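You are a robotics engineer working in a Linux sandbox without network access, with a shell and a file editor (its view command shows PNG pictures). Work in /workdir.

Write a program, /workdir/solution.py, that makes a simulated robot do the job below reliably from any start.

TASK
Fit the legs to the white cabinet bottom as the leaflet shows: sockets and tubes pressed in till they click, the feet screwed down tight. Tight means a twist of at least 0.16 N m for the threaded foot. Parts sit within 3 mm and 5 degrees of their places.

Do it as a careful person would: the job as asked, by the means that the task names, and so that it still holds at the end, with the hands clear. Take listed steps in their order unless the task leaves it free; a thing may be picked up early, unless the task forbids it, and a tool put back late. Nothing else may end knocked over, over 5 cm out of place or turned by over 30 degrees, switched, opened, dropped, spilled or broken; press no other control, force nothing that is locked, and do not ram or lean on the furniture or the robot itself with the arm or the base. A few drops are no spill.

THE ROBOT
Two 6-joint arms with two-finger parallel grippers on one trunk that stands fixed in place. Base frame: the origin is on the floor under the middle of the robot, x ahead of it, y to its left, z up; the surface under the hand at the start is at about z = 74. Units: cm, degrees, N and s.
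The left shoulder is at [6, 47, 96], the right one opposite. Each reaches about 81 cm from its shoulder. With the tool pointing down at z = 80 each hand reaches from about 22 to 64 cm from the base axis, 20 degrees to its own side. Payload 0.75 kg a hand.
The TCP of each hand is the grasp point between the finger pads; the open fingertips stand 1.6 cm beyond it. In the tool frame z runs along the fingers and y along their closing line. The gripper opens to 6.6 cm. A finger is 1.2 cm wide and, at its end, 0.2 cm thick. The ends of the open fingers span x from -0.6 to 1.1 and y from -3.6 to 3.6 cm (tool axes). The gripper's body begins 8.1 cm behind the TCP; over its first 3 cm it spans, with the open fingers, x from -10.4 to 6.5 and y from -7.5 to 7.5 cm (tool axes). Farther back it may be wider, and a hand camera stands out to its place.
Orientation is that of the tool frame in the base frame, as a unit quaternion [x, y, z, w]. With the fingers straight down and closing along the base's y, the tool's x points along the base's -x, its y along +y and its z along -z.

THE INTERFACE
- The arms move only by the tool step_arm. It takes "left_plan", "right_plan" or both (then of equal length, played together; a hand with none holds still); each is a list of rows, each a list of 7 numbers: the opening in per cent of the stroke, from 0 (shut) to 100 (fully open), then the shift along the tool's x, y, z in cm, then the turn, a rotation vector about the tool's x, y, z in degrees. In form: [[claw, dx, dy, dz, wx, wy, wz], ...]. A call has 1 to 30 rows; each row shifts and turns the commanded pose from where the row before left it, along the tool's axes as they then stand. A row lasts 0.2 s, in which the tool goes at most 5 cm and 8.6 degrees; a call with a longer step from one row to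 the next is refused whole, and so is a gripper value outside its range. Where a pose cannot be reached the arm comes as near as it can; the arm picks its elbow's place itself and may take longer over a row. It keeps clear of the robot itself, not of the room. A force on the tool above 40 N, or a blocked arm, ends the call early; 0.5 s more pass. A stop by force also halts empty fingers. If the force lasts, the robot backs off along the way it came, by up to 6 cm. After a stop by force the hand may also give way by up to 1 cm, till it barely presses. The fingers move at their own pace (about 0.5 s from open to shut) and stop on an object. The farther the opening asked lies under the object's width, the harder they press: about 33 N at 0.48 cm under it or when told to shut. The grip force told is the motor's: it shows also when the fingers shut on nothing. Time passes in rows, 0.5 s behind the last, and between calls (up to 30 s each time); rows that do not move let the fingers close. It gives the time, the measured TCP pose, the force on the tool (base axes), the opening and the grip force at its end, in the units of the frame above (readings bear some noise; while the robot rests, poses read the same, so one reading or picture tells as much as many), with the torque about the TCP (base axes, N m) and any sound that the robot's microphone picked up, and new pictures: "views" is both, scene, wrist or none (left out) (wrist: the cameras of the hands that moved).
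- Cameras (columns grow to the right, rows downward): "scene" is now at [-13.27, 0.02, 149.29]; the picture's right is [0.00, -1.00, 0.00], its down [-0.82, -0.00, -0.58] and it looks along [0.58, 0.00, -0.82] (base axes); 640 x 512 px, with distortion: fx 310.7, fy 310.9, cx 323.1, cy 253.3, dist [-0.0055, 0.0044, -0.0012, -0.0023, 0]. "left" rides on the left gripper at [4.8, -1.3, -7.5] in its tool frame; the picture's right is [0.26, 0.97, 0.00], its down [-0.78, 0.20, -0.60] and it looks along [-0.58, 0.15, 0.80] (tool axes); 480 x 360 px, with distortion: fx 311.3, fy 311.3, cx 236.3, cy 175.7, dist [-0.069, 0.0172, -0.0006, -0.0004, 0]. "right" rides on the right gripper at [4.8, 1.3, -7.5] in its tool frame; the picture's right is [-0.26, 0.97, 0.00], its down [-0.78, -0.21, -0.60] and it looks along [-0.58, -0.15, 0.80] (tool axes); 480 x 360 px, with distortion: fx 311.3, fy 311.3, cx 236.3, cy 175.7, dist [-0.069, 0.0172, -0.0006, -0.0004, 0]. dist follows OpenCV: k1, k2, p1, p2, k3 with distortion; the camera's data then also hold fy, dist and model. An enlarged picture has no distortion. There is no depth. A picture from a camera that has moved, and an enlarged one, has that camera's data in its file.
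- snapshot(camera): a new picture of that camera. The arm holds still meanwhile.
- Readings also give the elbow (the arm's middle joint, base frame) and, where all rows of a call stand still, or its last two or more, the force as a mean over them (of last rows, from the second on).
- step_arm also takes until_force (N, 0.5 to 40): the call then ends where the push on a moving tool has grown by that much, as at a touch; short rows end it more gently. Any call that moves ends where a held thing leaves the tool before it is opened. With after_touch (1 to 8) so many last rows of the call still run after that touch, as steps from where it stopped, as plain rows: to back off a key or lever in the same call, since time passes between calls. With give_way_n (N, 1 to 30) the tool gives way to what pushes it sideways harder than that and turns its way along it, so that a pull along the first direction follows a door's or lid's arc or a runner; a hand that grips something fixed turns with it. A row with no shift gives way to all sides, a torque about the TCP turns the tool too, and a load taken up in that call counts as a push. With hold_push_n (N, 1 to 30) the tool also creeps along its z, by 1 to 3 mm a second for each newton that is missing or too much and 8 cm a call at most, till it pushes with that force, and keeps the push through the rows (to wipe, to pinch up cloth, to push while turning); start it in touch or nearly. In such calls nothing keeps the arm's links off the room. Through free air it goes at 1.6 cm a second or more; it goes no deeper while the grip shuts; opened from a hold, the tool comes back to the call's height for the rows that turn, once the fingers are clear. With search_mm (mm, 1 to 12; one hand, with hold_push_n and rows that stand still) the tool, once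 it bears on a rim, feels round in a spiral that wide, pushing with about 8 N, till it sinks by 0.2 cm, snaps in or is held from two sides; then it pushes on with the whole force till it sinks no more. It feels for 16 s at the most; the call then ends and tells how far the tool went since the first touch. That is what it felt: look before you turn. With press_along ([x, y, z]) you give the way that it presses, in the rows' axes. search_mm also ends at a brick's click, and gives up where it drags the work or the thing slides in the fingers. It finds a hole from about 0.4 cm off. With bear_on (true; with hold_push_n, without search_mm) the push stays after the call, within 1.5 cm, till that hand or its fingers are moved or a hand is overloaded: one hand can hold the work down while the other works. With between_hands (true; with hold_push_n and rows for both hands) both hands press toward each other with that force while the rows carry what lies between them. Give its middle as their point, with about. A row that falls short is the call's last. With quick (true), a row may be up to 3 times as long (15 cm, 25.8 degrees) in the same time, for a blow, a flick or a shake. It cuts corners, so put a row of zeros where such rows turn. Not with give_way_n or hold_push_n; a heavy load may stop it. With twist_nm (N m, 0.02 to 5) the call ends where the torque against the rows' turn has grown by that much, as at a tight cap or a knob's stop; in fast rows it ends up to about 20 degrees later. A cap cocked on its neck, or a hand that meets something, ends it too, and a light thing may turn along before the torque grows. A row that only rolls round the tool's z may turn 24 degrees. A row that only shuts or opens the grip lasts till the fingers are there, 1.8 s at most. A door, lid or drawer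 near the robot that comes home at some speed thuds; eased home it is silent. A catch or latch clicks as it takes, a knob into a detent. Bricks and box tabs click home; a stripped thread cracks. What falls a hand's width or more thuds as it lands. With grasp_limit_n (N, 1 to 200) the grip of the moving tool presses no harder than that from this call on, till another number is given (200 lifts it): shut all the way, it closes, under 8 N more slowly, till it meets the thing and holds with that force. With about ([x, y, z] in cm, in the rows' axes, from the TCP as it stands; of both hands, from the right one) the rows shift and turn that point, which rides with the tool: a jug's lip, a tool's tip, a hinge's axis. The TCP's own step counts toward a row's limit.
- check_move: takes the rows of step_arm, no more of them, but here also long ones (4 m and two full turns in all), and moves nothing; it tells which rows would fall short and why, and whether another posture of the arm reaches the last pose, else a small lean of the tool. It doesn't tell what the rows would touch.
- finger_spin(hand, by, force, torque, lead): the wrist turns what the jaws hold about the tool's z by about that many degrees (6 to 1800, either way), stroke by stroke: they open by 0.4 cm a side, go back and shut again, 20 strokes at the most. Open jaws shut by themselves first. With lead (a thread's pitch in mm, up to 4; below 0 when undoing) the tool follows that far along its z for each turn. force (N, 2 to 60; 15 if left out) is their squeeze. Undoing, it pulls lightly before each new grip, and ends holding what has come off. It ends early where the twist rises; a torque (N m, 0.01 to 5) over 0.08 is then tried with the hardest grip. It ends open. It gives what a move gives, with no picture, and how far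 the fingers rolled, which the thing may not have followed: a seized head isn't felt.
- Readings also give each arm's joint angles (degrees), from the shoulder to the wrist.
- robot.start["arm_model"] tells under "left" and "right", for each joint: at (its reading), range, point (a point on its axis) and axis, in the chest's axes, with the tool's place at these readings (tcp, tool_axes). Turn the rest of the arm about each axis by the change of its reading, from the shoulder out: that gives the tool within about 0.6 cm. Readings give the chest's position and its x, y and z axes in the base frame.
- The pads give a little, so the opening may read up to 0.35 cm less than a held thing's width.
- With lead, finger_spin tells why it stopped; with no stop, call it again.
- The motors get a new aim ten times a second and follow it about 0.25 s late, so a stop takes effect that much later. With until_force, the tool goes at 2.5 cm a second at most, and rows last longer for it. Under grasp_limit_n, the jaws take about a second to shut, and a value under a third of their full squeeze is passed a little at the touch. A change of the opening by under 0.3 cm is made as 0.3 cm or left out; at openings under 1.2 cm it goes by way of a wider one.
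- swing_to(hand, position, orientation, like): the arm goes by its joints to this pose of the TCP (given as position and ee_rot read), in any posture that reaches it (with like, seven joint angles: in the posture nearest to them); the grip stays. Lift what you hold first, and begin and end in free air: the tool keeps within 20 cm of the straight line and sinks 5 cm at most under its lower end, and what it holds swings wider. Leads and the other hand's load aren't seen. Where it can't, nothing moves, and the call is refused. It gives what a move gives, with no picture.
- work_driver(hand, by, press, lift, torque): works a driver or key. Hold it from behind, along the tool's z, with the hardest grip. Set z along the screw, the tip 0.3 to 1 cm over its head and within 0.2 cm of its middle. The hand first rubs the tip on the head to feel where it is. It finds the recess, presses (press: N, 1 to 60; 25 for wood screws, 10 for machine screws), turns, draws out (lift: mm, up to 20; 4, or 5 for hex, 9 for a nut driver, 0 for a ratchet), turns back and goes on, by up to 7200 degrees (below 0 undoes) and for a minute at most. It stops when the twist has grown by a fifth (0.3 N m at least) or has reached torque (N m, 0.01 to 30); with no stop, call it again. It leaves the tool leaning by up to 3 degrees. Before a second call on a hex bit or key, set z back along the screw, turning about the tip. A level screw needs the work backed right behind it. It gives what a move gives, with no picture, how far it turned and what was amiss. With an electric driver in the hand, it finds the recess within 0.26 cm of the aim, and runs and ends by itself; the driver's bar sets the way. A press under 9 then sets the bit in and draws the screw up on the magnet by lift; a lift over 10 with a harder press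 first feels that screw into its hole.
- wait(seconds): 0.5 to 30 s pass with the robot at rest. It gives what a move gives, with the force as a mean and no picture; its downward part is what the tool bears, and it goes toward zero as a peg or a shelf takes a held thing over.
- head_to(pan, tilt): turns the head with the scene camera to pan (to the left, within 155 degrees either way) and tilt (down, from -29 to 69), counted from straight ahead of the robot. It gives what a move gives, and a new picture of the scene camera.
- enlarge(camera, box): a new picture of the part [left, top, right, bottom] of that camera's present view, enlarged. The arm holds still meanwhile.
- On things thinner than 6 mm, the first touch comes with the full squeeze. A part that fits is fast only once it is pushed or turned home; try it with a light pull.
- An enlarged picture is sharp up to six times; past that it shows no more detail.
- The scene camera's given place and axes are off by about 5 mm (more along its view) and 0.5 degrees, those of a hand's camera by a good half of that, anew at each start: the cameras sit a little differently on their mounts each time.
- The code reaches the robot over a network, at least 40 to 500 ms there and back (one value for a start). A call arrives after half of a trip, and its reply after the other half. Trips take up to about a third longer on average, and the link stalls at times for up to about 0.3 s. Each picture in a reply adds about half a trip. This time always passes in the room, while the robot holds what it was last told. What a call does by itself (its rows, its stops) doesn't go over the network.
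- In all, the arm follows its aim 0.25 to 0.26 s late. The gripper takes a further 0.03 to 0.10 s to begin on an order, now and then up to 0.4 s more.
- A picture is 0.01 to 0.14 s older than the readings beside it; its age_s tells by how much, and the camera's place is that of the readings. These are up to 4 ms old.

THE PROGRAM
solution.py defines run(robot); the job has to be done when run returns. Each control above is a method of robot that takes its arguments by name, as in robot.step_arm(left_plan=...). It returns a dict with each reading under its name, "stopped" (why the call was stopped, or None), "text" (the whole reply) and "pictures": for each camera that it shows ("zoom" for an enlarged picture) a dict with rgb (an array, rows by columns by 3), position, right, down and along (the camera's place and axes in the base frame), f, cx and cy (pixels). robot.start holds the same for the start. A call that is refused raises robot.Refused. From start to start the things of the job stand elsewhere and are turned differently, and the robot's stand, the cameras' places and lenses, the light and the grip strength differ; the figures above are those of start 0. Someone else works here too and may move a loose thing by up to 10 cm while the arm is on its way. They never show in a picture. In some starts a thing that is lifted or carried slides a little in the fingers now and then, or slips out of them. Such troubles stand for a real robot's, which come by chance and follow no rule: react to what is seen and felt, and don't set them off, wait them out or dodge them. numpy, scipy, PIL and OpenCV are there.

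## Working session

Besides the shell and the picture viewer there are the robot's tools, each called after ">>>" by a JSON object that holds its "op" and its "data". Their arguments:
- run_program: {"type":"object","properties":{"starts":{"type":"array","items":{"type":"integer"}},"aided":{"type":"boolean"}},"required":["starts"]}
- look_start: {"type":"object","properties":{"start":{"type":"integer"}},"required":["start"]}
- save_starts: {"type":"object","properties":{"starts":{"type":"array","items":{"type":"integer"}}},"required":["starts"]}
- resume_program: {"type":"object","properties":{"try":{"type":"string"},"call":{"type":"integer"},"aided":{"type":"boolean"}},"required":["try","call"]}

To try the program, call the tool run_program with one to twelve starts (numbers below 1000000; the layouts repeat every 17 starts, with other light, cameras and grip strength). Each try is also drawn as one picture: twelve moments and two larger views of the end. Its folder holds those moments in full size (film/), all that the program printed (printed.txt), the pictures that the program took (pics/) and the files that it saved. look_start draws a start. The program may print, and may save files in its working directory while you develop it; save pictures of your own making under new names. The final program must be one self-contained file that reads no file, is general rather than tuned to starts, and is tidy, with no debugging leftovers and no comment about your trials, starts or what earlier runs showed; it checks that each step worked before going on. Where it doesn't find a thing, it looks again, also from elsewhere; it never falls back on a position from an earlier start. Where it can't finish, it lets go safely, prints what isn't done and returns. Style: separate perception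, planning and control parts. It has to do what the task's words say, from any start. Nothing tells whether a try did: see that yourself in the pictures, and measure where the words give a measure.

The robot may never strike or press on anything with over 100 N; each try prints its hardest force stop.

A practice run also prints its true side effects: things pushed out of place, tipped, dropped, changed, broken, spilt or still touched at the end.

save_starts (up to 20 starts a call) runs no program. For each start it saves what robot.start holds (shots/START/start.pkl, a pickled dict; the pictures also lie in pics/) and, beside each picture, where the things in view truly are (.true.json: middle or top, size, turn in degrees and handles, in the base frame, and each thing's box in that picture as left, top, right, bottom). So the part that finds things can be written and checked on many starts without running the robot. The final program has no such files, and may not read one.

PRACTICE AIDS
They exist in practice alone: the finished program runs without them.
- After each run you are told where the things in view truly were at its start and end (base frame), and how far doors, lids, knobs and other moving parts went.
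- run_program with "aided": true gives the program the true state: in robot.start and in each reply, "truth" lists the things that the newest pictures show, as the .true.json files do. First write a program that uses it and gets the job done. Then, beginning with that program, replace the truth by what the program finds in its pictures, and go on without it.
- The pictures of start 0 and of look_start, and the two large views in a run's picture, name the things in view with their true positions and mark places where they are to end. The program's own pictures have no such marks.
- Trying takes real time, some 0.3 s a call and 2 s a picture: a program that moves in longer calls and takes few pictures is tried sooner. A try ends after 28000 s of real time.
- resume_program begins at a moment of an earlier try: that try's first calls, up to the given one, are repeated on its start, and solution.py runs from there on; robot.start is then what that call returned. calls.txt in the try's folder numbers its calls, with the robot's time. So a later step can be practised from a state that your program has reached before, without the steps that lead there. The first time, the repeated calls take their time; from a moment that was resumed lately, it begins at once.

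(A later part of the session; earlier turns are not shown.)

```bash
cd /workdir; cat src/39_eyes.py src/35_scene.py
```

```text
class Eyes:
    """Takes pictures, and keeps the world up to date with what they show."""

    def __init__(self, robot):
        self.robot, self.world = robot, None
        self.error = np.zeros(6)        # of the scene camera's told pose
        self.boxes = []
        self.doubted = []               # parts that a closer look did not bear out

    # ---- the scene camera

    def turn_head(self, tilt):
        view = Picture.of(self.robot.head_to(pan=0, tilt=tilt)["pictures"]["scene"])
        top, bottom = view.project([(82, 0, TABLE), (16, 0, TABLE)])[:, 1]
        left, right = view.project([(30, 66, TABLE), (30, -66, TABLE)])[:, 0].clip(0, view.size[0] - 1)
        width = 1.25 * (bottom - top)
        self.boxes = [[int(u), int(top), int(u + width), int(bottom)] for u in np.linspace(left, right - width, 3)]

    def tiles(self):
        return [Picture.of(self.robot.enlarge(camera="scene", box=box)["pictures"]["zoom"]) for box in self.boxes]

    def overview(self, tiles):
        return Overview([Picture(t.rgb, t.focal, t.centre, nudge(t.camera, self.error)) for t in tiles])

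    def first_look(self):
        """Finds the table and what stands on it; None if the panel does not show."""
        for tilt in (52, 48, 56):
            self.turn_head(tilt)
            tiles, self.error = self.tiles(), np.zeros(6)
            for refining in (True, True, False):
                overview = self.overview(tiles)
                panel, boards = overview.panel(), overview.boards()
                if panel and refining:
                    self.error += camera_error(overview.picture, [panel] + boards)
            if panel:
                table, leaflet = overview.table([panel] + boards), overview.leaflet(panel)
                self.world = World(table, leaflet, panel, boards, home=panel.pose, bench=panel.pose)
                self.note_parts(overview)
                return self.world
        return None

    def survey(self, parts=True):
        """Looks at the table again; False if the panel does not show."""
        overview = self.overview(self.tiles())
        world = self.world
        panel = overview.again(world.panel, TABLE + PANEL_THICKNESS, overview.white, world.fitted() + world.placed())
        if panel is None:
            return False
        world.panel_seen(panel)
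        if parts:
            world.boards = [overview.again(b, TABLE + BOARD_THICKNESS, overview.brown) or b for b in world.boards]
            world.leaflet = overview.leaflet(panel) or world.leaflet
            self.note_parts(overview, world.perched())
        return True

    def note_parts(self, overview, kept=(), least=0.3):
        """Takes the loose parts that this overview shows, beside those that are kept."""
        world = self.world
        finder = PartFinder(overview, world.slabs, world.leaflet + world.fitted() + world.placed() + list(kept),
                            world.table)
        found = finder.find([p for p in world.parts if p not in kept])

        def belief(thing):
            return finder.scores[thing] - 0.3 * sum(
                other.kind is thing.kind and length(other.middle - thing.middle) < 1.5 for other in self.doubted)

        found = list(kept) + sorted((thing for thing in found if belief(thing) > least), key=belief, reverse=True)
        world.parts = [p for kind in KINDS for p in [p for p in found if p.kind is kind][:world.missing(kind)]]
        trace("survey", parts=[(p.kind.name, p.pose, finder.scores.get(p)) for p in found], panel=world.panel.pose)  #DEV

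    # ---- the hands' cameras

    def calibrate(self, arm):
        """Teaches the arm where its camera truly stands now; False if the picture does not tell."""
        picture, world = arm.look(), self.world
        screens = fingers(arm.gap, arm.tool) + world.parts + world.fitted()
        camera, fit = camera_pose(picture, world.slabs, screens, 1 if len(arm.cal.views) > 2 else 4)
        say(f"   view {fit.score:.2f} n {fit.count} miss {offset(picture.camera, camera)}")  #DEV
        if fit.score > 0.45:
            arm.cal.learn(arm.q, camera, fit.information)
        return fit.score > 0.45

    def scan(self, arm):
        """Adds the loose parts that this hand's camera shows."""
        picture = tidied(arm.look(), fingers(arm.gap, arm.tool), self.world)
        self.note_parts(Overview([picture]), self.world.parts, 0.8)

    def part(self, arm, expected):
        """The loose part under the hand, as it truly lies; None if it is not there."""
        world = self.world
        screens = fingers(arm.gap, arm.tool) + [t for t in world.things(expected)
                                                if t.distance(expected.middle) < 8]
        picture = arm.look()
        seen, score = find_part(picture, expected, screens, world.slabs)
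        for kind in KINDS if score < 0.55 else ():
            other, better = find_part(picture, kind.at(expected.middle, expected.pose), screens, world.slabs)
            if better > max(score + 0.1, 0.55) and len(world.loose(kind)) < world.missing(kind):
                seen, score = other, better
        trace("part", picture, [seen], screens, expected=expected.pose, kind=expected.kind.name)  #DEV
        say(f"   part {score:.2f} at {seen.middle} tilt {seen.tilt:.0f} off {seen.middle - expected.middle}")  #DEV
        if score < 0.45 or length(seen.middle - expected.middle) > 3:
            self.doubted.append(expected)
            world.parts.remove(expected)
            return None
        world.parts[world.parts.index(expected)] = seen
        return seen

    def load(self, arm, picture):
        """Notes how the part lies in the hand; False if it does not show there."""
        expected = part(arm.load.kind, arm.tool @ arm.load.pose)
        seen, score = find_held(picture, expected, arm.tool, fingers(arm.gap, arm.tool))
        trace("held", picture, [seen], fingers(arm.gap, arm.tool), expected=expected.pose, kind=seen.kind.name)  #DEV
        say(f"   held {score:.2f} gap {arm.gap} moved {offset(arm.load.pose, inverse(arm.tool) @ seen.pose)}")  #DEV
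        if score > 0.35:
            arm.load = part(seen.kind, inverse(arm.tool) @ seen.pose)
        return score > 0.35

    def panel(self, arm, picture, site, lately=False, strict=False):
        """Notes where the panel lies as this hand sees it, which it may have done lately. False if it is not
        found; when strict, also if too little of it can show."""
        world = self.world
        screens = fingers(arm.gap, arm.tool) + world.parts + world.placed() + ([arm.carried] if arm.load else [])
        things, centre = [world.panel] + world.fitted(), apply(world.panel.pose, (*site, 0))
        motion, score = find_panel(picture, things, centre, screens, search=not lately)
        if score is None:
            say("   panel hidden")  #DEV
            return not strict
        if lately and score < 0.6:
            motion, score = max([(motion, score + 0.03), find_panel(picture, things, centre, screens, search=True)],
                                key=lambda pair: pair[1])
        say(f"   panel {score:.2f} moved {offset(world.seat(site, SOCKET), motion @ world.seat(site, SOCKET))}")  #DEV
        trace("panel", picture, [Thing(t.shape, motion @ t.pose, t.kind) for t in things], screens)  #DEV
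        if score > 0.5:
            world.panel = Thing(PANEL, motion @ world.panel.pose)
        return score > 0.5

    def height(self, arm, picture, site, kind, lately=False):
        """How high over its seat the part in this site stands; None if none stands in it the right way up,
        as it may have been seen to lately."""
        seat, screens = self.world.seat(site, kind), fingers(arm.gap, arm.tool)
        doubt = [0.06, 0.06, 0.4, 2, 2, 2]
        fits = [fit_thing(picture, part(kind, seat @ shift(0, 0, z)), doubt, screens)
                for z in (0, kind.play / 2, kind.play, kind.entry)]
        seen, score = max(fits, key=lambda pair: pair[1])
        flipped = fit_thing(picture, seen.flipped(), doubt, screens)[0]
        upright = lately or evidence(picture, flipped, screens) < 1.08 * evidence(picture, seen, screens)
        trace("height", picture, [seen], screens)  #DEV
        say(f"   height {score:.2f} miss {(inverse(seat) @ seen.pose)[:3, 3]} tilt {seen.tilt:.1f} upright {upright}")  #DEV
        return seen.pose[2, 3] - seat[2, 3] if score > 0.42 and upright and self.world.in_site(seen, site) else None

    def stray(self, arm, site, kind):
        """Takes a part that lies on this site, but not as it should, for a loose one."""
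        world = self.world
        world.pending = None
        world.parts = [p for p in world.parts if p not in world.near(site, 1.5)]
        world.parts.append(part(kind, world.seat(site, kind) @ shift(0, 0, kind.entry)))
        seen = self.part(arm, world.parts[-1])
        if seen and seen.kind is kind and world.in_site(seen, site):
            world.parts.remove(seen)
            world.pending = site
# ======================================================================================
# Perception: the table from above
# ======================================================================================

FIELD = np.array([[15.0, -70.0], [80.0, 70.0]])     # the part of the table top that is looked at
PIXELS_A_CM = 10.0


def overhead(tiles):
    """Joins pictures that were taken from one place into one that looks straight down from there."""
    eye = tiles[0].eye
    camera = pose(np.array([[0, -1, 0], [-1, 0, 0], [0, 0, -1.0]]), eye)
    focal, centre = [PIXELS_A_CM * (eye[2] - TABLE)] * 2, PIXELS_A_CM * (FIELD[1] - eye[:2])[::-1]
    rows, columns = (PIXELS_A_CM * (FIELD[1] - FIELD[0])).astype(int)
    view = Picture(np.zeros((rows, columns, 3)), focal, centre, camera)
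    points = view.ground(np.stack(np.meshgrid(np.arange(columns), np.arange(rows)), -1), TABLE)
    depth = np.full((rows, columns), -np.inf)
    for tile in tiles:
        pixels = tile.project(points)
        inside = np.minimum(pixels, tile.size - pixels).min(-1)
        colours, better, both = tile.colours(pixels), inside > depth, (inside > 0) & (depth > 0)
        if both.sum() > 500:
            colours *= np.median((view.rgb[both] + 1) / (colours[both] + 1), axis=0)
        view.rgb[better], depth[better] = colours[better], inside[better]
    return view


def sight_of(picture, thing, move, screens=(), spacing=5.0):
    """The thing in the picture; move(x) is the nudge of the thing for the unknowns x."""
    to_camera = inverse(picture.camera)
    return Sight(picture, thing.shape, lambda x: to_camera @ thing.moved(move(x)).pose,
                 [(s.shape, to_camera @ s.pose) for s in screens], spacing)


def level(x):
    """The nudge of a thing that slides on the table by x, y and a turn."""
    return np.array([x[0], x[1], 0, 0, 0, x[2]])


def ramp(x, low, high):
    return np.clip((x - low) / (high - low), 0, 1).astype(np.float32)


class Overview:
    """The overhead picture, and how much each pixel looks like the panel, a board or a part."""

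    def __init__(self, tiles):
        self.picture = picture = overhead(tiles)
        smooth = cv2.GaussianBlur(picture.rgb, (0, 0), 1.5) + 1
        (left, top), (right, bottom) = picture.project([(62, 50, TABLE), (32, -50, TABLE)]).astype(int)
        wood = smooth / np.median(smooth[top:bottom:3, left:right:3].reshape(-1, 3), axis=0)
        self.brightness = wood.mean(-1)
        warmth = (wood[..., 0] - wood[..., 2]) / (wood[..., 0] + wood[..., 2])
        self.grey = ramp(warmth - 0.3 * np.maximum(0.5 - self.brightness, 0), -0.07, -0.125)
        self.white = self.grey * ramp(self.brightness, 0.7, 1.0)
        self.brown = ramp(warmth, -0.02, 0.035)

    def slab_guesses(self, shape, top, colour, count=5):
        """Poses at which the top face of a slab matches the picture's edges and colours best."""
        view, step = self.picture, 4
        maps = np.concatenate([view.edge_maps(8), colour[None]])[:, ::step, ::step]
        points, ways = shape.edges(1000 * UP, 1.0)
        points, ways = points[points[:, 2] == 0], ways[points[:, 2] == 0]
        grid = np.linspace(-0.9, 0.9, 6)
        inner = np.array([(u, v, 0) for u in grid for v in grid]) * points.max(0)
        scale = view.focal[0] / (view.eye[2] - top) / step
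        pad = int(scale * length(points).max()) + 1
        rows, columns = maps.shape[1:]
        maps = np.pad(maps, ((0, 0), (pad, pad), (pad, pad)))
        best, best_yaw = np.zeros((rows, columns), np.float32), np.zeros((rows, columns))
        for yaw in range(0, 180, 3):
            R = view.camera[:3, :3].T @ turn("z", yaw)[:3, :3]
            at = np.round(scale * np.vstack([points, inner]) @ R[:2].T).astype(int) + pad
            kinds = np.r_[direction_index(ways @ R.T, 90), [8] * len(inner)]
            match = sum(maps[k, v:v + rows, u:u + columns] for k, (u, v) in zip(kinds, at))
            best_yaw[match > best] = yaw
            best = np.maximum(best, match)
        guesses = []
        for _ in range(count):
            v, u = np.unravel_index(np.argmax(best), best.shape)
            guesses.append(Thing(shape, shift(view.ground((step * u, step * v), top)) @ turn("z", best_yaw[v, u])))
            cv2.circle(best, (int(u), int(v)), int(3 * scale), 0, -1)
        return guesses

    def slabs(self, shape, top, colour, count):
        """The best matches of a slab that do not overlap."""
        ranked = []
        for guess in self.slab_guesses(shape, top, colour, 3 * count):
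            thing, score = fit_slab(self.picture, guess)
            ranked.append((score + colour[self.picture.silhouette([thing])].mean(), thing))
        found = []
        for score, thing in sorted(ranked, key=lambda pair: -pair[0]):
            if score > 0.85 and all(length(thing.middle - other.middle) > 19 for other in found):
                found.append(thing)
        return found[:count]

    def panel(self):
        return next(iter(self.slabs(PANEL, TABLE + PANEL_THICKNESS, self.white, 1)), None)

    def boards(self):
        return self.slabs(BOARD, TABLE + BOARD_THICKNESS, self.brown, 2)

    def again(self, thing, top, colour, riders=()):
        """A slab that was last known so, with these parts standing on it; None if it does not show."""
        yaw = heading(thing.pose[:3, 0])

        def fitted(guess):
            T = shift(*guess.middle[:2], top) @ turn("z", yaw + wrap(heading(guess.pose[:3, 0]) - yaw, 180))
            screens = [part(rider.kind, T @ inverse(thing.pose) @ rider.pose) for rider in riders]
            seen, score = fit_slab(self.picture, Thing(thing.shape, T), screens, (14, 8, 5, 3, 2))
            free = self.picture.silhouette([seen]) & ~self.picture.silhouette(screens)
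            return score + colour[free].mean(), seen

        best = fitted(thing)
        if best[0] < 1.25 or length(best[1].middle - thing.middle) > 0.5:
            guesses = [g for g in self.slab_guesses(thing.shape, top, colour) if length(g.middle - thing.middle) < 18]
            best = max([best] + [fitted(guess) for guess in guesses], key=lambda pair: pair[0])
        say(f"   slab {best[0]:.2f} moved {offset(thing.pose, best[1].pose)}") if thing.shape is PANEL or length(best[1].middle - thing.middle) > .15 else 0  #DEV
        return best[1] if best[0] > 0.85 else None

    def table_edge(self, slabs, outward):
        """The first long line beyond the slabs in this direction, as (n, d): the table is where n . p < d."""
        view, outward = self.picture, np.array(outward, float)
        along = np.cross(outward, UP)
        free = cv2.dilate(view.silhouette(slabs).astype(np.uint8), np.ones((25, 25))) == 0
        centre = np.r_[slabs[0].middle[:2], TABLE]
        begin, run = (((slabs[0].corners - centre) @ outward).max() + 1, 45) if outward[0] else (50, 22)
        outs, runs, slopes = np.arange(begin, 80, 0.1), np.arange(-1, 1, 0.02) * run, np.arange(-0.15, 0.15, 0.005)
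        points = centre + (outs[:, None, None] + slopes[:, None] * runs)[..., None] * outward + runs[:, None] * along
        at = np.round(view.project(points)).astype(int)
        seen = view.inside(at)
        at = at.clip(0, view.size - 1)
        seen &= free[at[..., 1], at[..., 0]]
        strength = view.edge_maps(3)[4 if outward[0] else 0][at[..., 1], at[..., 0]]
        match = (strength * seen).sum(-1) / (seen.sum(-1) + 25)
        if match.max() < 0.3:
            return outward, (np.c_[FIELD, [0, 0]] @ outward).max()
        first = np.argmax(match.max(1) > max(0.3, 0.6 * match.max()))
        row, column = np.unravel_index(np.argmax(match[first:first + 8]), (8, len(slopes)))
        normal = unit(outward - slopes[column] * along)
        return normal, normal @ (centre + outs[first + row] * outward)

    def table(self, slabs):
        return Table([self.table_edge(slabs, outward) for outward in ((-1, 0, 0), (0, 1, 0), (0, -1, 0))])

    def leaflet(self, panel):
        """A block that holds the standing leaflet: the wide pale patch that runs out at the top of the picture."""
        view, size = self.picture, int(6 * PIXELS_A_CM)
        pale = ((self.grey > 0.5) & ~view.silhouette([panel])).astype(np.uint8)
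        pale = cv2.morphologyEx(np.pad(pale, ((size, 0), (0, 0)), mode="edge"), cv2.MORPH_CLOSE, np.ones((5, 5)))
        pale = cv2.morphologyEx(pale, cv2.MORPH_OPEN, np.ones((size, size)))[size:]
        patches = [c[:, 0] for c in cv2.findContours(pale, cv2.RETR_EXTERNAL, cv2.CHAIN_APPROX_SIMPLE)[0]]
        patches = [c for c in patches if c[:, 1].min() == 0 and abs(view.ground(c, TABLE)[:, 1].mean()) < 45]
        if not patches:
            return []
        base = view.ground(cv2.convexHull(max(patches, key=cv2.contourArea))[:, 0], TABLE)
        corners = [base + step for step in ((-1, 0, 0), (20, 0, 0), (7, 0, 27), (14, 0, 27))]
        return [Thing(Shape([Block(np.vstack(corners))]), np.eye(4))]


def fit_slab(picture, thing, screens=(), reaches=(10, 5, 3, 2)):
    fit = fit_edges([sight_of(picture, thing, level, screens)], [1.5, 1.5, 5], reaches=reaches)
    return thing.moved(level(fit.x)), fit.score


def camera_error(picture, slabs):
    """The nudge of the camera under which slabs of known size, lying level, fit the picture best."""
    def place(k):
        return lambda x: inverse(nudge(picture.camera, x)) @ nudge(slabs[k].pose, level(x[6 + 3 * k:]))

    sights = [Sight(picture, thing.shape, place(k)) for k, thing in enumerate(slabs)]
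    return fit_edges(sights, [0.1, 0.1, 1.0, 0.6, 0.6, 0.05] + [3, 3, 3] * len(slabs), reaches=(10, 8, 5, 3, 2)).x[:6]
```

```bash
cd /workdir; cat src/15_things.py src/00_base.py
```

```text
# ======================================================================================
# The things of the job (cm)
# ======================================================================================

TABLE = 74.0
PANEL_THICKNESS, BOARD_THICKNESS = 1.8, 2.7
SITES = [(x, y) for x in (-9.0, 9.0) for y in (-7.8, 7.8)]
PEG_SPREAD = 2.6

PANEL = slab(14, 12, PANEL_THICKNESS, [(x + s * PEG_SPREAD, y, 0.49) for x, y in SITES for s in (-1, 1)])
BOARD = slab(10, 13, BOARD_THICKNESS, [])


def socket_shape():
    lines = outline(3.32, 2.12, 0.5)
    lines += [((-3.32, y, z), (3.32, y, z)) for y in (-2.3, 2.3) for z in (0.18, 0.32)]
    lines += [((x, -2.12, z), (x, 2.12, z)) for x in (-3.5, 3.5) for z in (0.18, 0.32)]
    lines += [((s * 2.1, y, 1.5), (s * 3.32, y, 0.5)) for s in (-1, 1) for y in (-0.1, 0.1)]
    plate = Block([(s * x, t * y, z) for s in (-1, 1) for t in (-1, 1)
                   for x, y, z in ((3.32, 2.12, 0), (3.5, 2.3, 0.18), (3.5, 2.3, 0.32), (3.32, 2.12, 0.5))])
    ribs = [Block([(s * x, y, z) for y in (-0.1, 0.1) for x, z in ((2.0, 0.5), (2.0, 1.55), (3.32, 0.5))])
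            for s in (-1, 1)]
    pegs = [Round(0.45, -1.2, 0, at=(s * PEG_SPREAD, 0)) for s in (-1, 1)]
    return Shape([Round(2.1, 0.5, 2.7, 1.87, 0.5), plate] + ribs + pegs, lines,
                 [(0, 0, 2.7, 2.1), (0, 0, 2.7, 1.87), (0, 0, 0.5, 2.1)],
                 [(0, 0, 2.1, 0.5, 2.7)] + [(s * PEG_SPREAD, 0, 0.45, -1.1, 0) for s in (-1, 1)])


def tube_shape():
    rings = ((8, 1.71), (8, 1.45), (5.78, 1.42), (2.71, 1.9), (2.5, 1.9), (0.2, 1.71), (0, 1.46))
    return Shape([Round(1.71, 0.2, 8, 1.45, 5.75), Round(1.46, 0, 0.2), Round(1.9, 2.5, 2.71)], [],
                 [(0, 0, z, r) for z, r in rings],
                 [(0, 0, 1.71, 0.2, 2.5), (0, 0, 1.71, 2.71, 8)])


def foot_shape():
    rings = ((1.5, 2.37), (1.35, 2.5), (0.14, 2.5), (0, 2.36), (0, 1.36), (-1.5, 1.18))
    return Shape([Round(2.5, 0.14, 1.35), Round(2.36, 0, 1.5), Round(1.36, -1.3, 0), Round(1.18, -1.5, 0)], [],
                 [(0, 0, z, r) for z, r in rings], [(0, 0, 2.5, 0.14, 1.35), (0, 0, 1.36, -1.3, 0)])


@dataclass(eq=False)
class Kind:
    """A kind of part. Its z is its axis, pointing up when it is fitted; its first solid is where it is held."""
    name: str
    shape: Shape
    tones: tuple        # its least and greatest brightness, as against the table's
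    rests: list         # the ways it can lie, as turns about its x and its y
    holds: tuple        # heights on its axis at which it can be pinched
    seat: float         # its height over the panel when fitted
    sunk: float         # how deep its origin stands in its hole in a board
    entry: float        # its height over its seat as it begins to go in
    play: float         # its height over its seat when it lies in its place but is not yet fast
    lying: float        # its tilt when it lies on its side
    slant: float        # the most that the hand may lean while putting it in
    round: bool = True
    oblique: float = 0.0    # how far off its axis a camera has to be to tell its tilt

    @property
    def width(self):
        return 2 * self.shape.solids[0].radius

    @cached_property
    def middle(self):
        return (self.shape.corners.min(0) + self.shape.corners.max(0)) / 2

    @cached_property
    def inner(self):
        """Points spread through the part."""
        corners = self.shape.corners
        points = np.random.default_rng(0).uniform(corners.min(0), corners.max(0), (600, 3))
        return points[self.shape.distance(points) < 0][:70]

    @cached_property
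    def attitudes(self):
        """Its ways of lying, at every heading."""
        found = []
        for about_x, about_y in self.rests:
            span = 360 if about_x % 180 or about_y else 15 if self.round else 180
            found += [turn("z", yaw) @ turn("x", about_x) @ turn("y", about_y) for yaw in range(0, span, 15)]
        return found

    def at(self, middle, attitude):
        return Thing(self.shape, shift(middle) @ pose(attitude[:3, :3]) @ shift(-self.middle), self)


SOCKET = Kind("socket", socket_shape(), (0.0, 0.7),
              [(0, 0), (0, 15), (15, 0), (31, 0), (60, 0), (94, 0), (180, 0), (0, 70), (0, 118)],
              (1.8, 2.5), seat=0.0, sunk=0.0, entry=1.2, play=0.2, lying=94, slant=36, round=False)
TUBE = Kind("tube", tube_shape(), (0.2, 2.0), [(0, 0), (92, 0), (180, 0)],
            (6.3, 7.2, 4.4), seat=0.5, sunk=1.8, entry=2.2, play=0.1, lying=92, slant=52)
FOOT = Kind("foot", foot_shape(), (0.0, 1.3), [(0, 0), (22, 0), (51, 0), (90, 0), (180, 0)],
            (0.85, 1.25), seat=8.5, sunk=0.0, entry=1.5, play=1.2, lying=51, slant=48, oblique=25)
KINDS = (SOCKET, TUBE, FOOT)


@dataclass(eq=False)
class Thing:
    shape: Shape
    pose: np.ndarray
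    kind: Kind = None

    @property
    def middle(self):
        return apply(self.pose, self.kind.middle) if self.kind else self.pose[:3, 3]

    @cached_property
    def corners(self):
        return apply(self.pose, self.shape.corners)

    @property
    def tilt(self):
        return angle(self.pose[:3, 2], UP)

    def moved(self, d):
        """The thing nudged about its middle."""
        about = shift(self.middle)
        return Thing(self.shape, nudge(about, d) @ inverse(about) @ self.pose, self.kind)

    def toward(self, goal, share):
        """The slab slid this share of the way to that pose."""
        return self.moved(share * offset(self.pose, goal) * (1, 1, 0, 0, 0, 1))

    def apart(self, goal):
        """The longest way that a corner of it has to go to that pose."""
        return length(apply(goal, self.shape.corners) - self.corners).max()

    def flipped(self):
        """The part the other way up, with its body where it was."""
        body = self.shape.solids[0]
        return part(self.kind, self.pose @ shift(0, 0, body.low + body.high) @ turn("x", 180))

    def covers(self, point, margin=0.0):
        """Whether the point lies over this slab."""
        return np.all(np.abs(apply(inverse(self.pose), point)[..., :2]) < self.shape.corners.max(0)[:2] + margin, -1)

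    def distance(self, points):
        return self.shape.distance(apply(inverse(self.pose), points))


def part(kind, T):
    return Thing(kind.shape, T, kind)


@dataclass
class Table:
    edges: list

    def inside(self, points):
        """How far these points lie inside the table's edges."""
        return np.min([limit - points @ normal for normal, limit in self.edges], axis=0)


@dataclass
class World:
    """What is known of the table. `legs` holds, for each site on the panel, the parts that are fast there."""
    table: Table
    leaflet: list
    panel: Thing
    boards: list
    home: np.ndarray                    # where the panel belongs
    bench: np.ndarray                   # where it was slid to for the work
    parts: list = field(default_factory=list)
    legs: dict = field(default_factory=lambda: {site: [] for site in SITES})
    pending: tuple = None               # the site whose next part lies in its place but is not yet fast
    handled: tuple = (0.0, 0.0)         # the site at which the panel was last worked on
    staged: Thing = None                # the part that was last set down for a new grasp

    def panel_seen(self, panel):
        """Takes the panel's new pose. Where someone else has moved it, that is where it belongs."""
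        spot = (*self.handled, 0)
        if length(apply(panel.pose, spot) - apply(self.panel.pose, spot)) > 2.5:
            self.home = nudge(self.home, level(offset(self.panel.pose, panel.pose)[[0, 1, 5]]))
        self.panel = panel

    def astray(self, place):
        """How far the panel lies from this pose."""
        return length(self.panel.middle - place[:3, 3])

    @property
    def slabs(self):
        return [self.panel] + self.boards

    def seat(self, site, kind):
        return self.panel.pose @ shift(*site, kind.seat)

    def in_site(self, thing, site):
        """Whether the part stands in this site, fast or not."""
        miss = (inverse(self.seat(site, thing.kind)) @ thing.pose)[:3, 3]
        return length(miss[:2]) < 0.5 and miss[2] < thing.kind.play + 0.7 and thing.tilt < 8

    def sites_near(self, thing, within):
        return [site for site in SITES if length((thing.middle - apply(self.panel.pose, (*site, 0)))[:2]) < within]

    def near(self, site, within):
        """The loose parts that lie so near to this site."""
        return [p for p in self.parts if site in self.sites_near(p, within)]

    def next_kind(self, site):
        return KINDS[len(self.legs[site])]

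    def fitted(self):
        return [part(kind, self.seat(site, kind)) for site, kinds in self.legs.items() for kind in kinds]

    def placed(self):
        """The pending part, if there is one, as high and as low as it may stand."""
        kinds = [self.next_kind(self.pending)] if self.pending else []
        return [part(k, self.seat(self.pending, k) @ shift(0, 0, z)) for k in kinds for z in (0, k.play)]

    def perched(self):
        """The loose parts that lie on a leg."""
        return [p for p in self.parts if p.corners[:, 2].min() > self.panel.middle[2] + 0.3
                and any(length((p.middle - leg.middle)[:2]) < 3.5 for leg in self.fitted())]

    def things(self, *but):
        return self.slabs + self.leaflet + self.fitted() + self.placed() + [p for p in self.parts if p not in but]

    def beside(self):
        """The loose parts that do not lie on the panel."""
        return [p for p in self.parts if not self.panel.covers(p.middle)]

    def loose(self, kind):
        return [p for p in self.parts if p.kind is kind]

    def missing(self, kind):
        return sum(kind not in kinds for kinds in self.legs.values())

    def open_sites(self, kind):
        return [site for site, kinds in self.legs.items() if len(kinds) == KINDS.index(kind)]
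import itertools
from collections import Counter, defaultdict
from dataclasses import dataclass, field, replace
from functools import cache, cached_property

import cv2
import numpy as np
from scipy.ndimage import gaussian_filter1d
from scipy.optimize import least_squares
from scipy.spatial import ConvexHull
from scipy.spatial.transform import Rotation

# ======================================================================================
# Geometry
# ======================================================================================

UP = np.array([0.0, 0.0, 1.0])


def unit(v):
    v = np.asarray(v, float)
    return v / np.maximum(np.linalg.norm(v, axis=-1, keepdims=True), 1e-12)


def pose(R=None, p=None):
    T = np.eye(4)
    if R is not None:
        T[:3, :3] = R
    if p is not None:
        T[:3, 3] = p
    return T


def shift(x, y=None, z=None):
    return pose(p=x if y is None else (x, y, z))


def turn(axis, degrees):
    """Rotation(s) about the x, y or z axis as 4 x 4 matrices."""
    a = np.radians(np.asarray(degrees, float))
    i, j = {"x": (1, 2), "y": (2, 0), "z": (0, 1)}[axis]
    T = np.broadcast_to(np.eye(4), a.shape + (4, 4)).copy()
    T[..., i, i] = T[..., j, j] = np.cos(a)
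    T[..., j, i], T[..., i, j] = np.sin(a), -np.sin(a)
    return T


def inverse(T):
    out = np.zeros_like(T)
    out[..., :3, :3] = np.swapaxes(T[..., :3, :3], -1, -2)
    out[..., :3, 3] = -np.einsum("...ij,...j->...i", out[..., :3, :3], T[..., :3, 3])
    out[..., 3, 3] = 1
    return out


def apply(T, points):
    points = np.asarray(points, float)
    if T.ndim == 2:
        return points @ T[:3, :3].T + T[:3, 3]
    return points @ np.swapaxes(T[..., :3, :3], -1, -2) + T[..., None, :3, 3]


def spin(rotvec):
    """Rotation matrix of a rotation vector in degrees."""
    return cv2.Rodrigues(np.radians(np.asarray(rotvec, float)))[0]


def rotvec_of(R):
    return Rotation.from_matrix(R[..., :3, :3]).as_rotvec(degrees=True)


def nudge(T, d):
    """T shifted by d[:3] and turned about its own origin by d[3:], both in the outer axes."""
    return pose(spin(d[3:6]) @ T[:3, :3], T[:3, 3] + d[:3])


def offset(A, B):
    """The nudge that takes A to B."""
    return np.r_[B[:3, 3] - A[:3, 3], rotvec_of(B[:3, :3] @ A[:3, :3].T)]


def turning(A, B):
    """The angle between the axes of two poses."""
    return np.degrees(np.arccos(((np.sum(A[..., :3, :3] * B[..., :3, :3], (-1, -2)) - 1) / 2).clip(-1, 1)))


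def angle(a, b):
    return np.degrees(np.arccos(np.clip(np.sum(unit(a) * unit(b), axis=-1), -1, 1)))


def wrap(degrees, period=360.0):
    return (degrees + period / 2) % period - period / 2


def heading(v):
    return np.degrees(np.arctan2(v[..., 1], v[..., 0]))


def length(v):
    return np.linalg.norm(v, axis=-1)


def excess(x, limit, scale):
    return (np.maximum(x - limit, 0) / scale) ** 2


class Kinematics:
    """Closed-form kinematics of one arm, with the link sizes that the robot reports."""

    def __init__(self, model, chest):
        six = [0, 1, 3, 4, 5, 6]
        points, at = np.array(model["point"])[six], np.array(model["at"])[six]
        self.side = float(np.sign(model["axis"][0][2]))
        self.shoulder = points[1] + chest
        self.upper = length(points[2] - points[1])
        self.fore = length(points[4] - points[2])
        self.hand = length(np.array(model["tcp"]) - points[4])
        upper = points[2] - points[1]
        outward = upper[0] * np.cos(np.radians(at[0])) + upper[1] * np.sin(np.radians(self.side * at[0]))
        self.crook = np.degrees(np.arctan2(outward, upper[2])) - at[1]
        self.low, self.high = np.array(model["range"])[six].T

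    def frames(self, q):
        """Frames after each joint, and last the tool's."""
        q = np.moveaxis(np.asarray(q, float), -1, 0)
        waist = shift(self.shoulder) @ turn("z", self.side * q[0])
        upper = waist @ turn("y", q[1] + self.crook)
        fore = upper @ shift(0, 0, self.upper) @ turn("y", q[2] - self.crook)
        roll = fore @ turn("z", self.side * q[3])
        wrist = roll @ shift(0, 0, self.fore) @ turn("y", q[4])
        hand = wrist @ turn("z", self.side * q[5])
        return waist, upper, fore, roll, wrist, hand, hand @ shift(0, 0, self.hand)

    def tool(self, q):
        return self.frames(q)[-1]

    def axes(self, q):
        frames = self.frames(q)
        signs = (self.side, 1, 1, self.side, 1, self.side)
        axes = np.array([s * F[:3, k] for F, k, s in zip(frames, (2, 1, 1, 2, 1, 2), signs)])
        return axes, np.array([F[:3, 3] for F in frames[:6]]), frames

    def jacobian(self, q, point=None):
        """Shift (cm) of the point and turn (radians) of the tool for a radian of each joint."""
        axes, origins, frames = self.axes(q)
        point = frames[-1][:3, 3] if point is None else point
        return np.vstack([np.cross(axes, point - origins).T, axes.T])

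    def joints(self, T):
        """Elbow-up joint angles for tool poses; not a number where they are out of reach."""
        wrist = T[..., :3, 3] - self.hand * T[..., :3, 2] - self.shoulder
        out, span = length(wrist[..., :2]), length(wrist)
        with np.errstate(invalid="ignore"):
            bend = np.arccos((span ** 2 - self.upper ** 2 - self.fore ** 2) / (2 * self.upper * self.fore))
        lean = np.arctan2(out, wrist[..., 2]) - np.arctan2(self.fore * np.sin(bend),
                                                           self.upper + self.fore * np.cos(bend))
        yaw = heading(wrist)
        M = inverse(turn("z", yaw) @ turn("y", np.degrees(lean + bend))) @ T
        q = [self.side * yaw, np.degrees(lean) - self.crook, np.degrees(bend) + self.crook,
             self.side * np.degrees(np.arctan2(M[..., 1, 2], M[..., 0, 2])),
             np.degrees(np.arccos(np.clip(M[..., 2, 2], -1, 1))),
             self.side * np.degrees(np.arctan2(M[..., 2, 1], -M[..., 2, 0]))]
        return np.stack(q, axis=-1)
```

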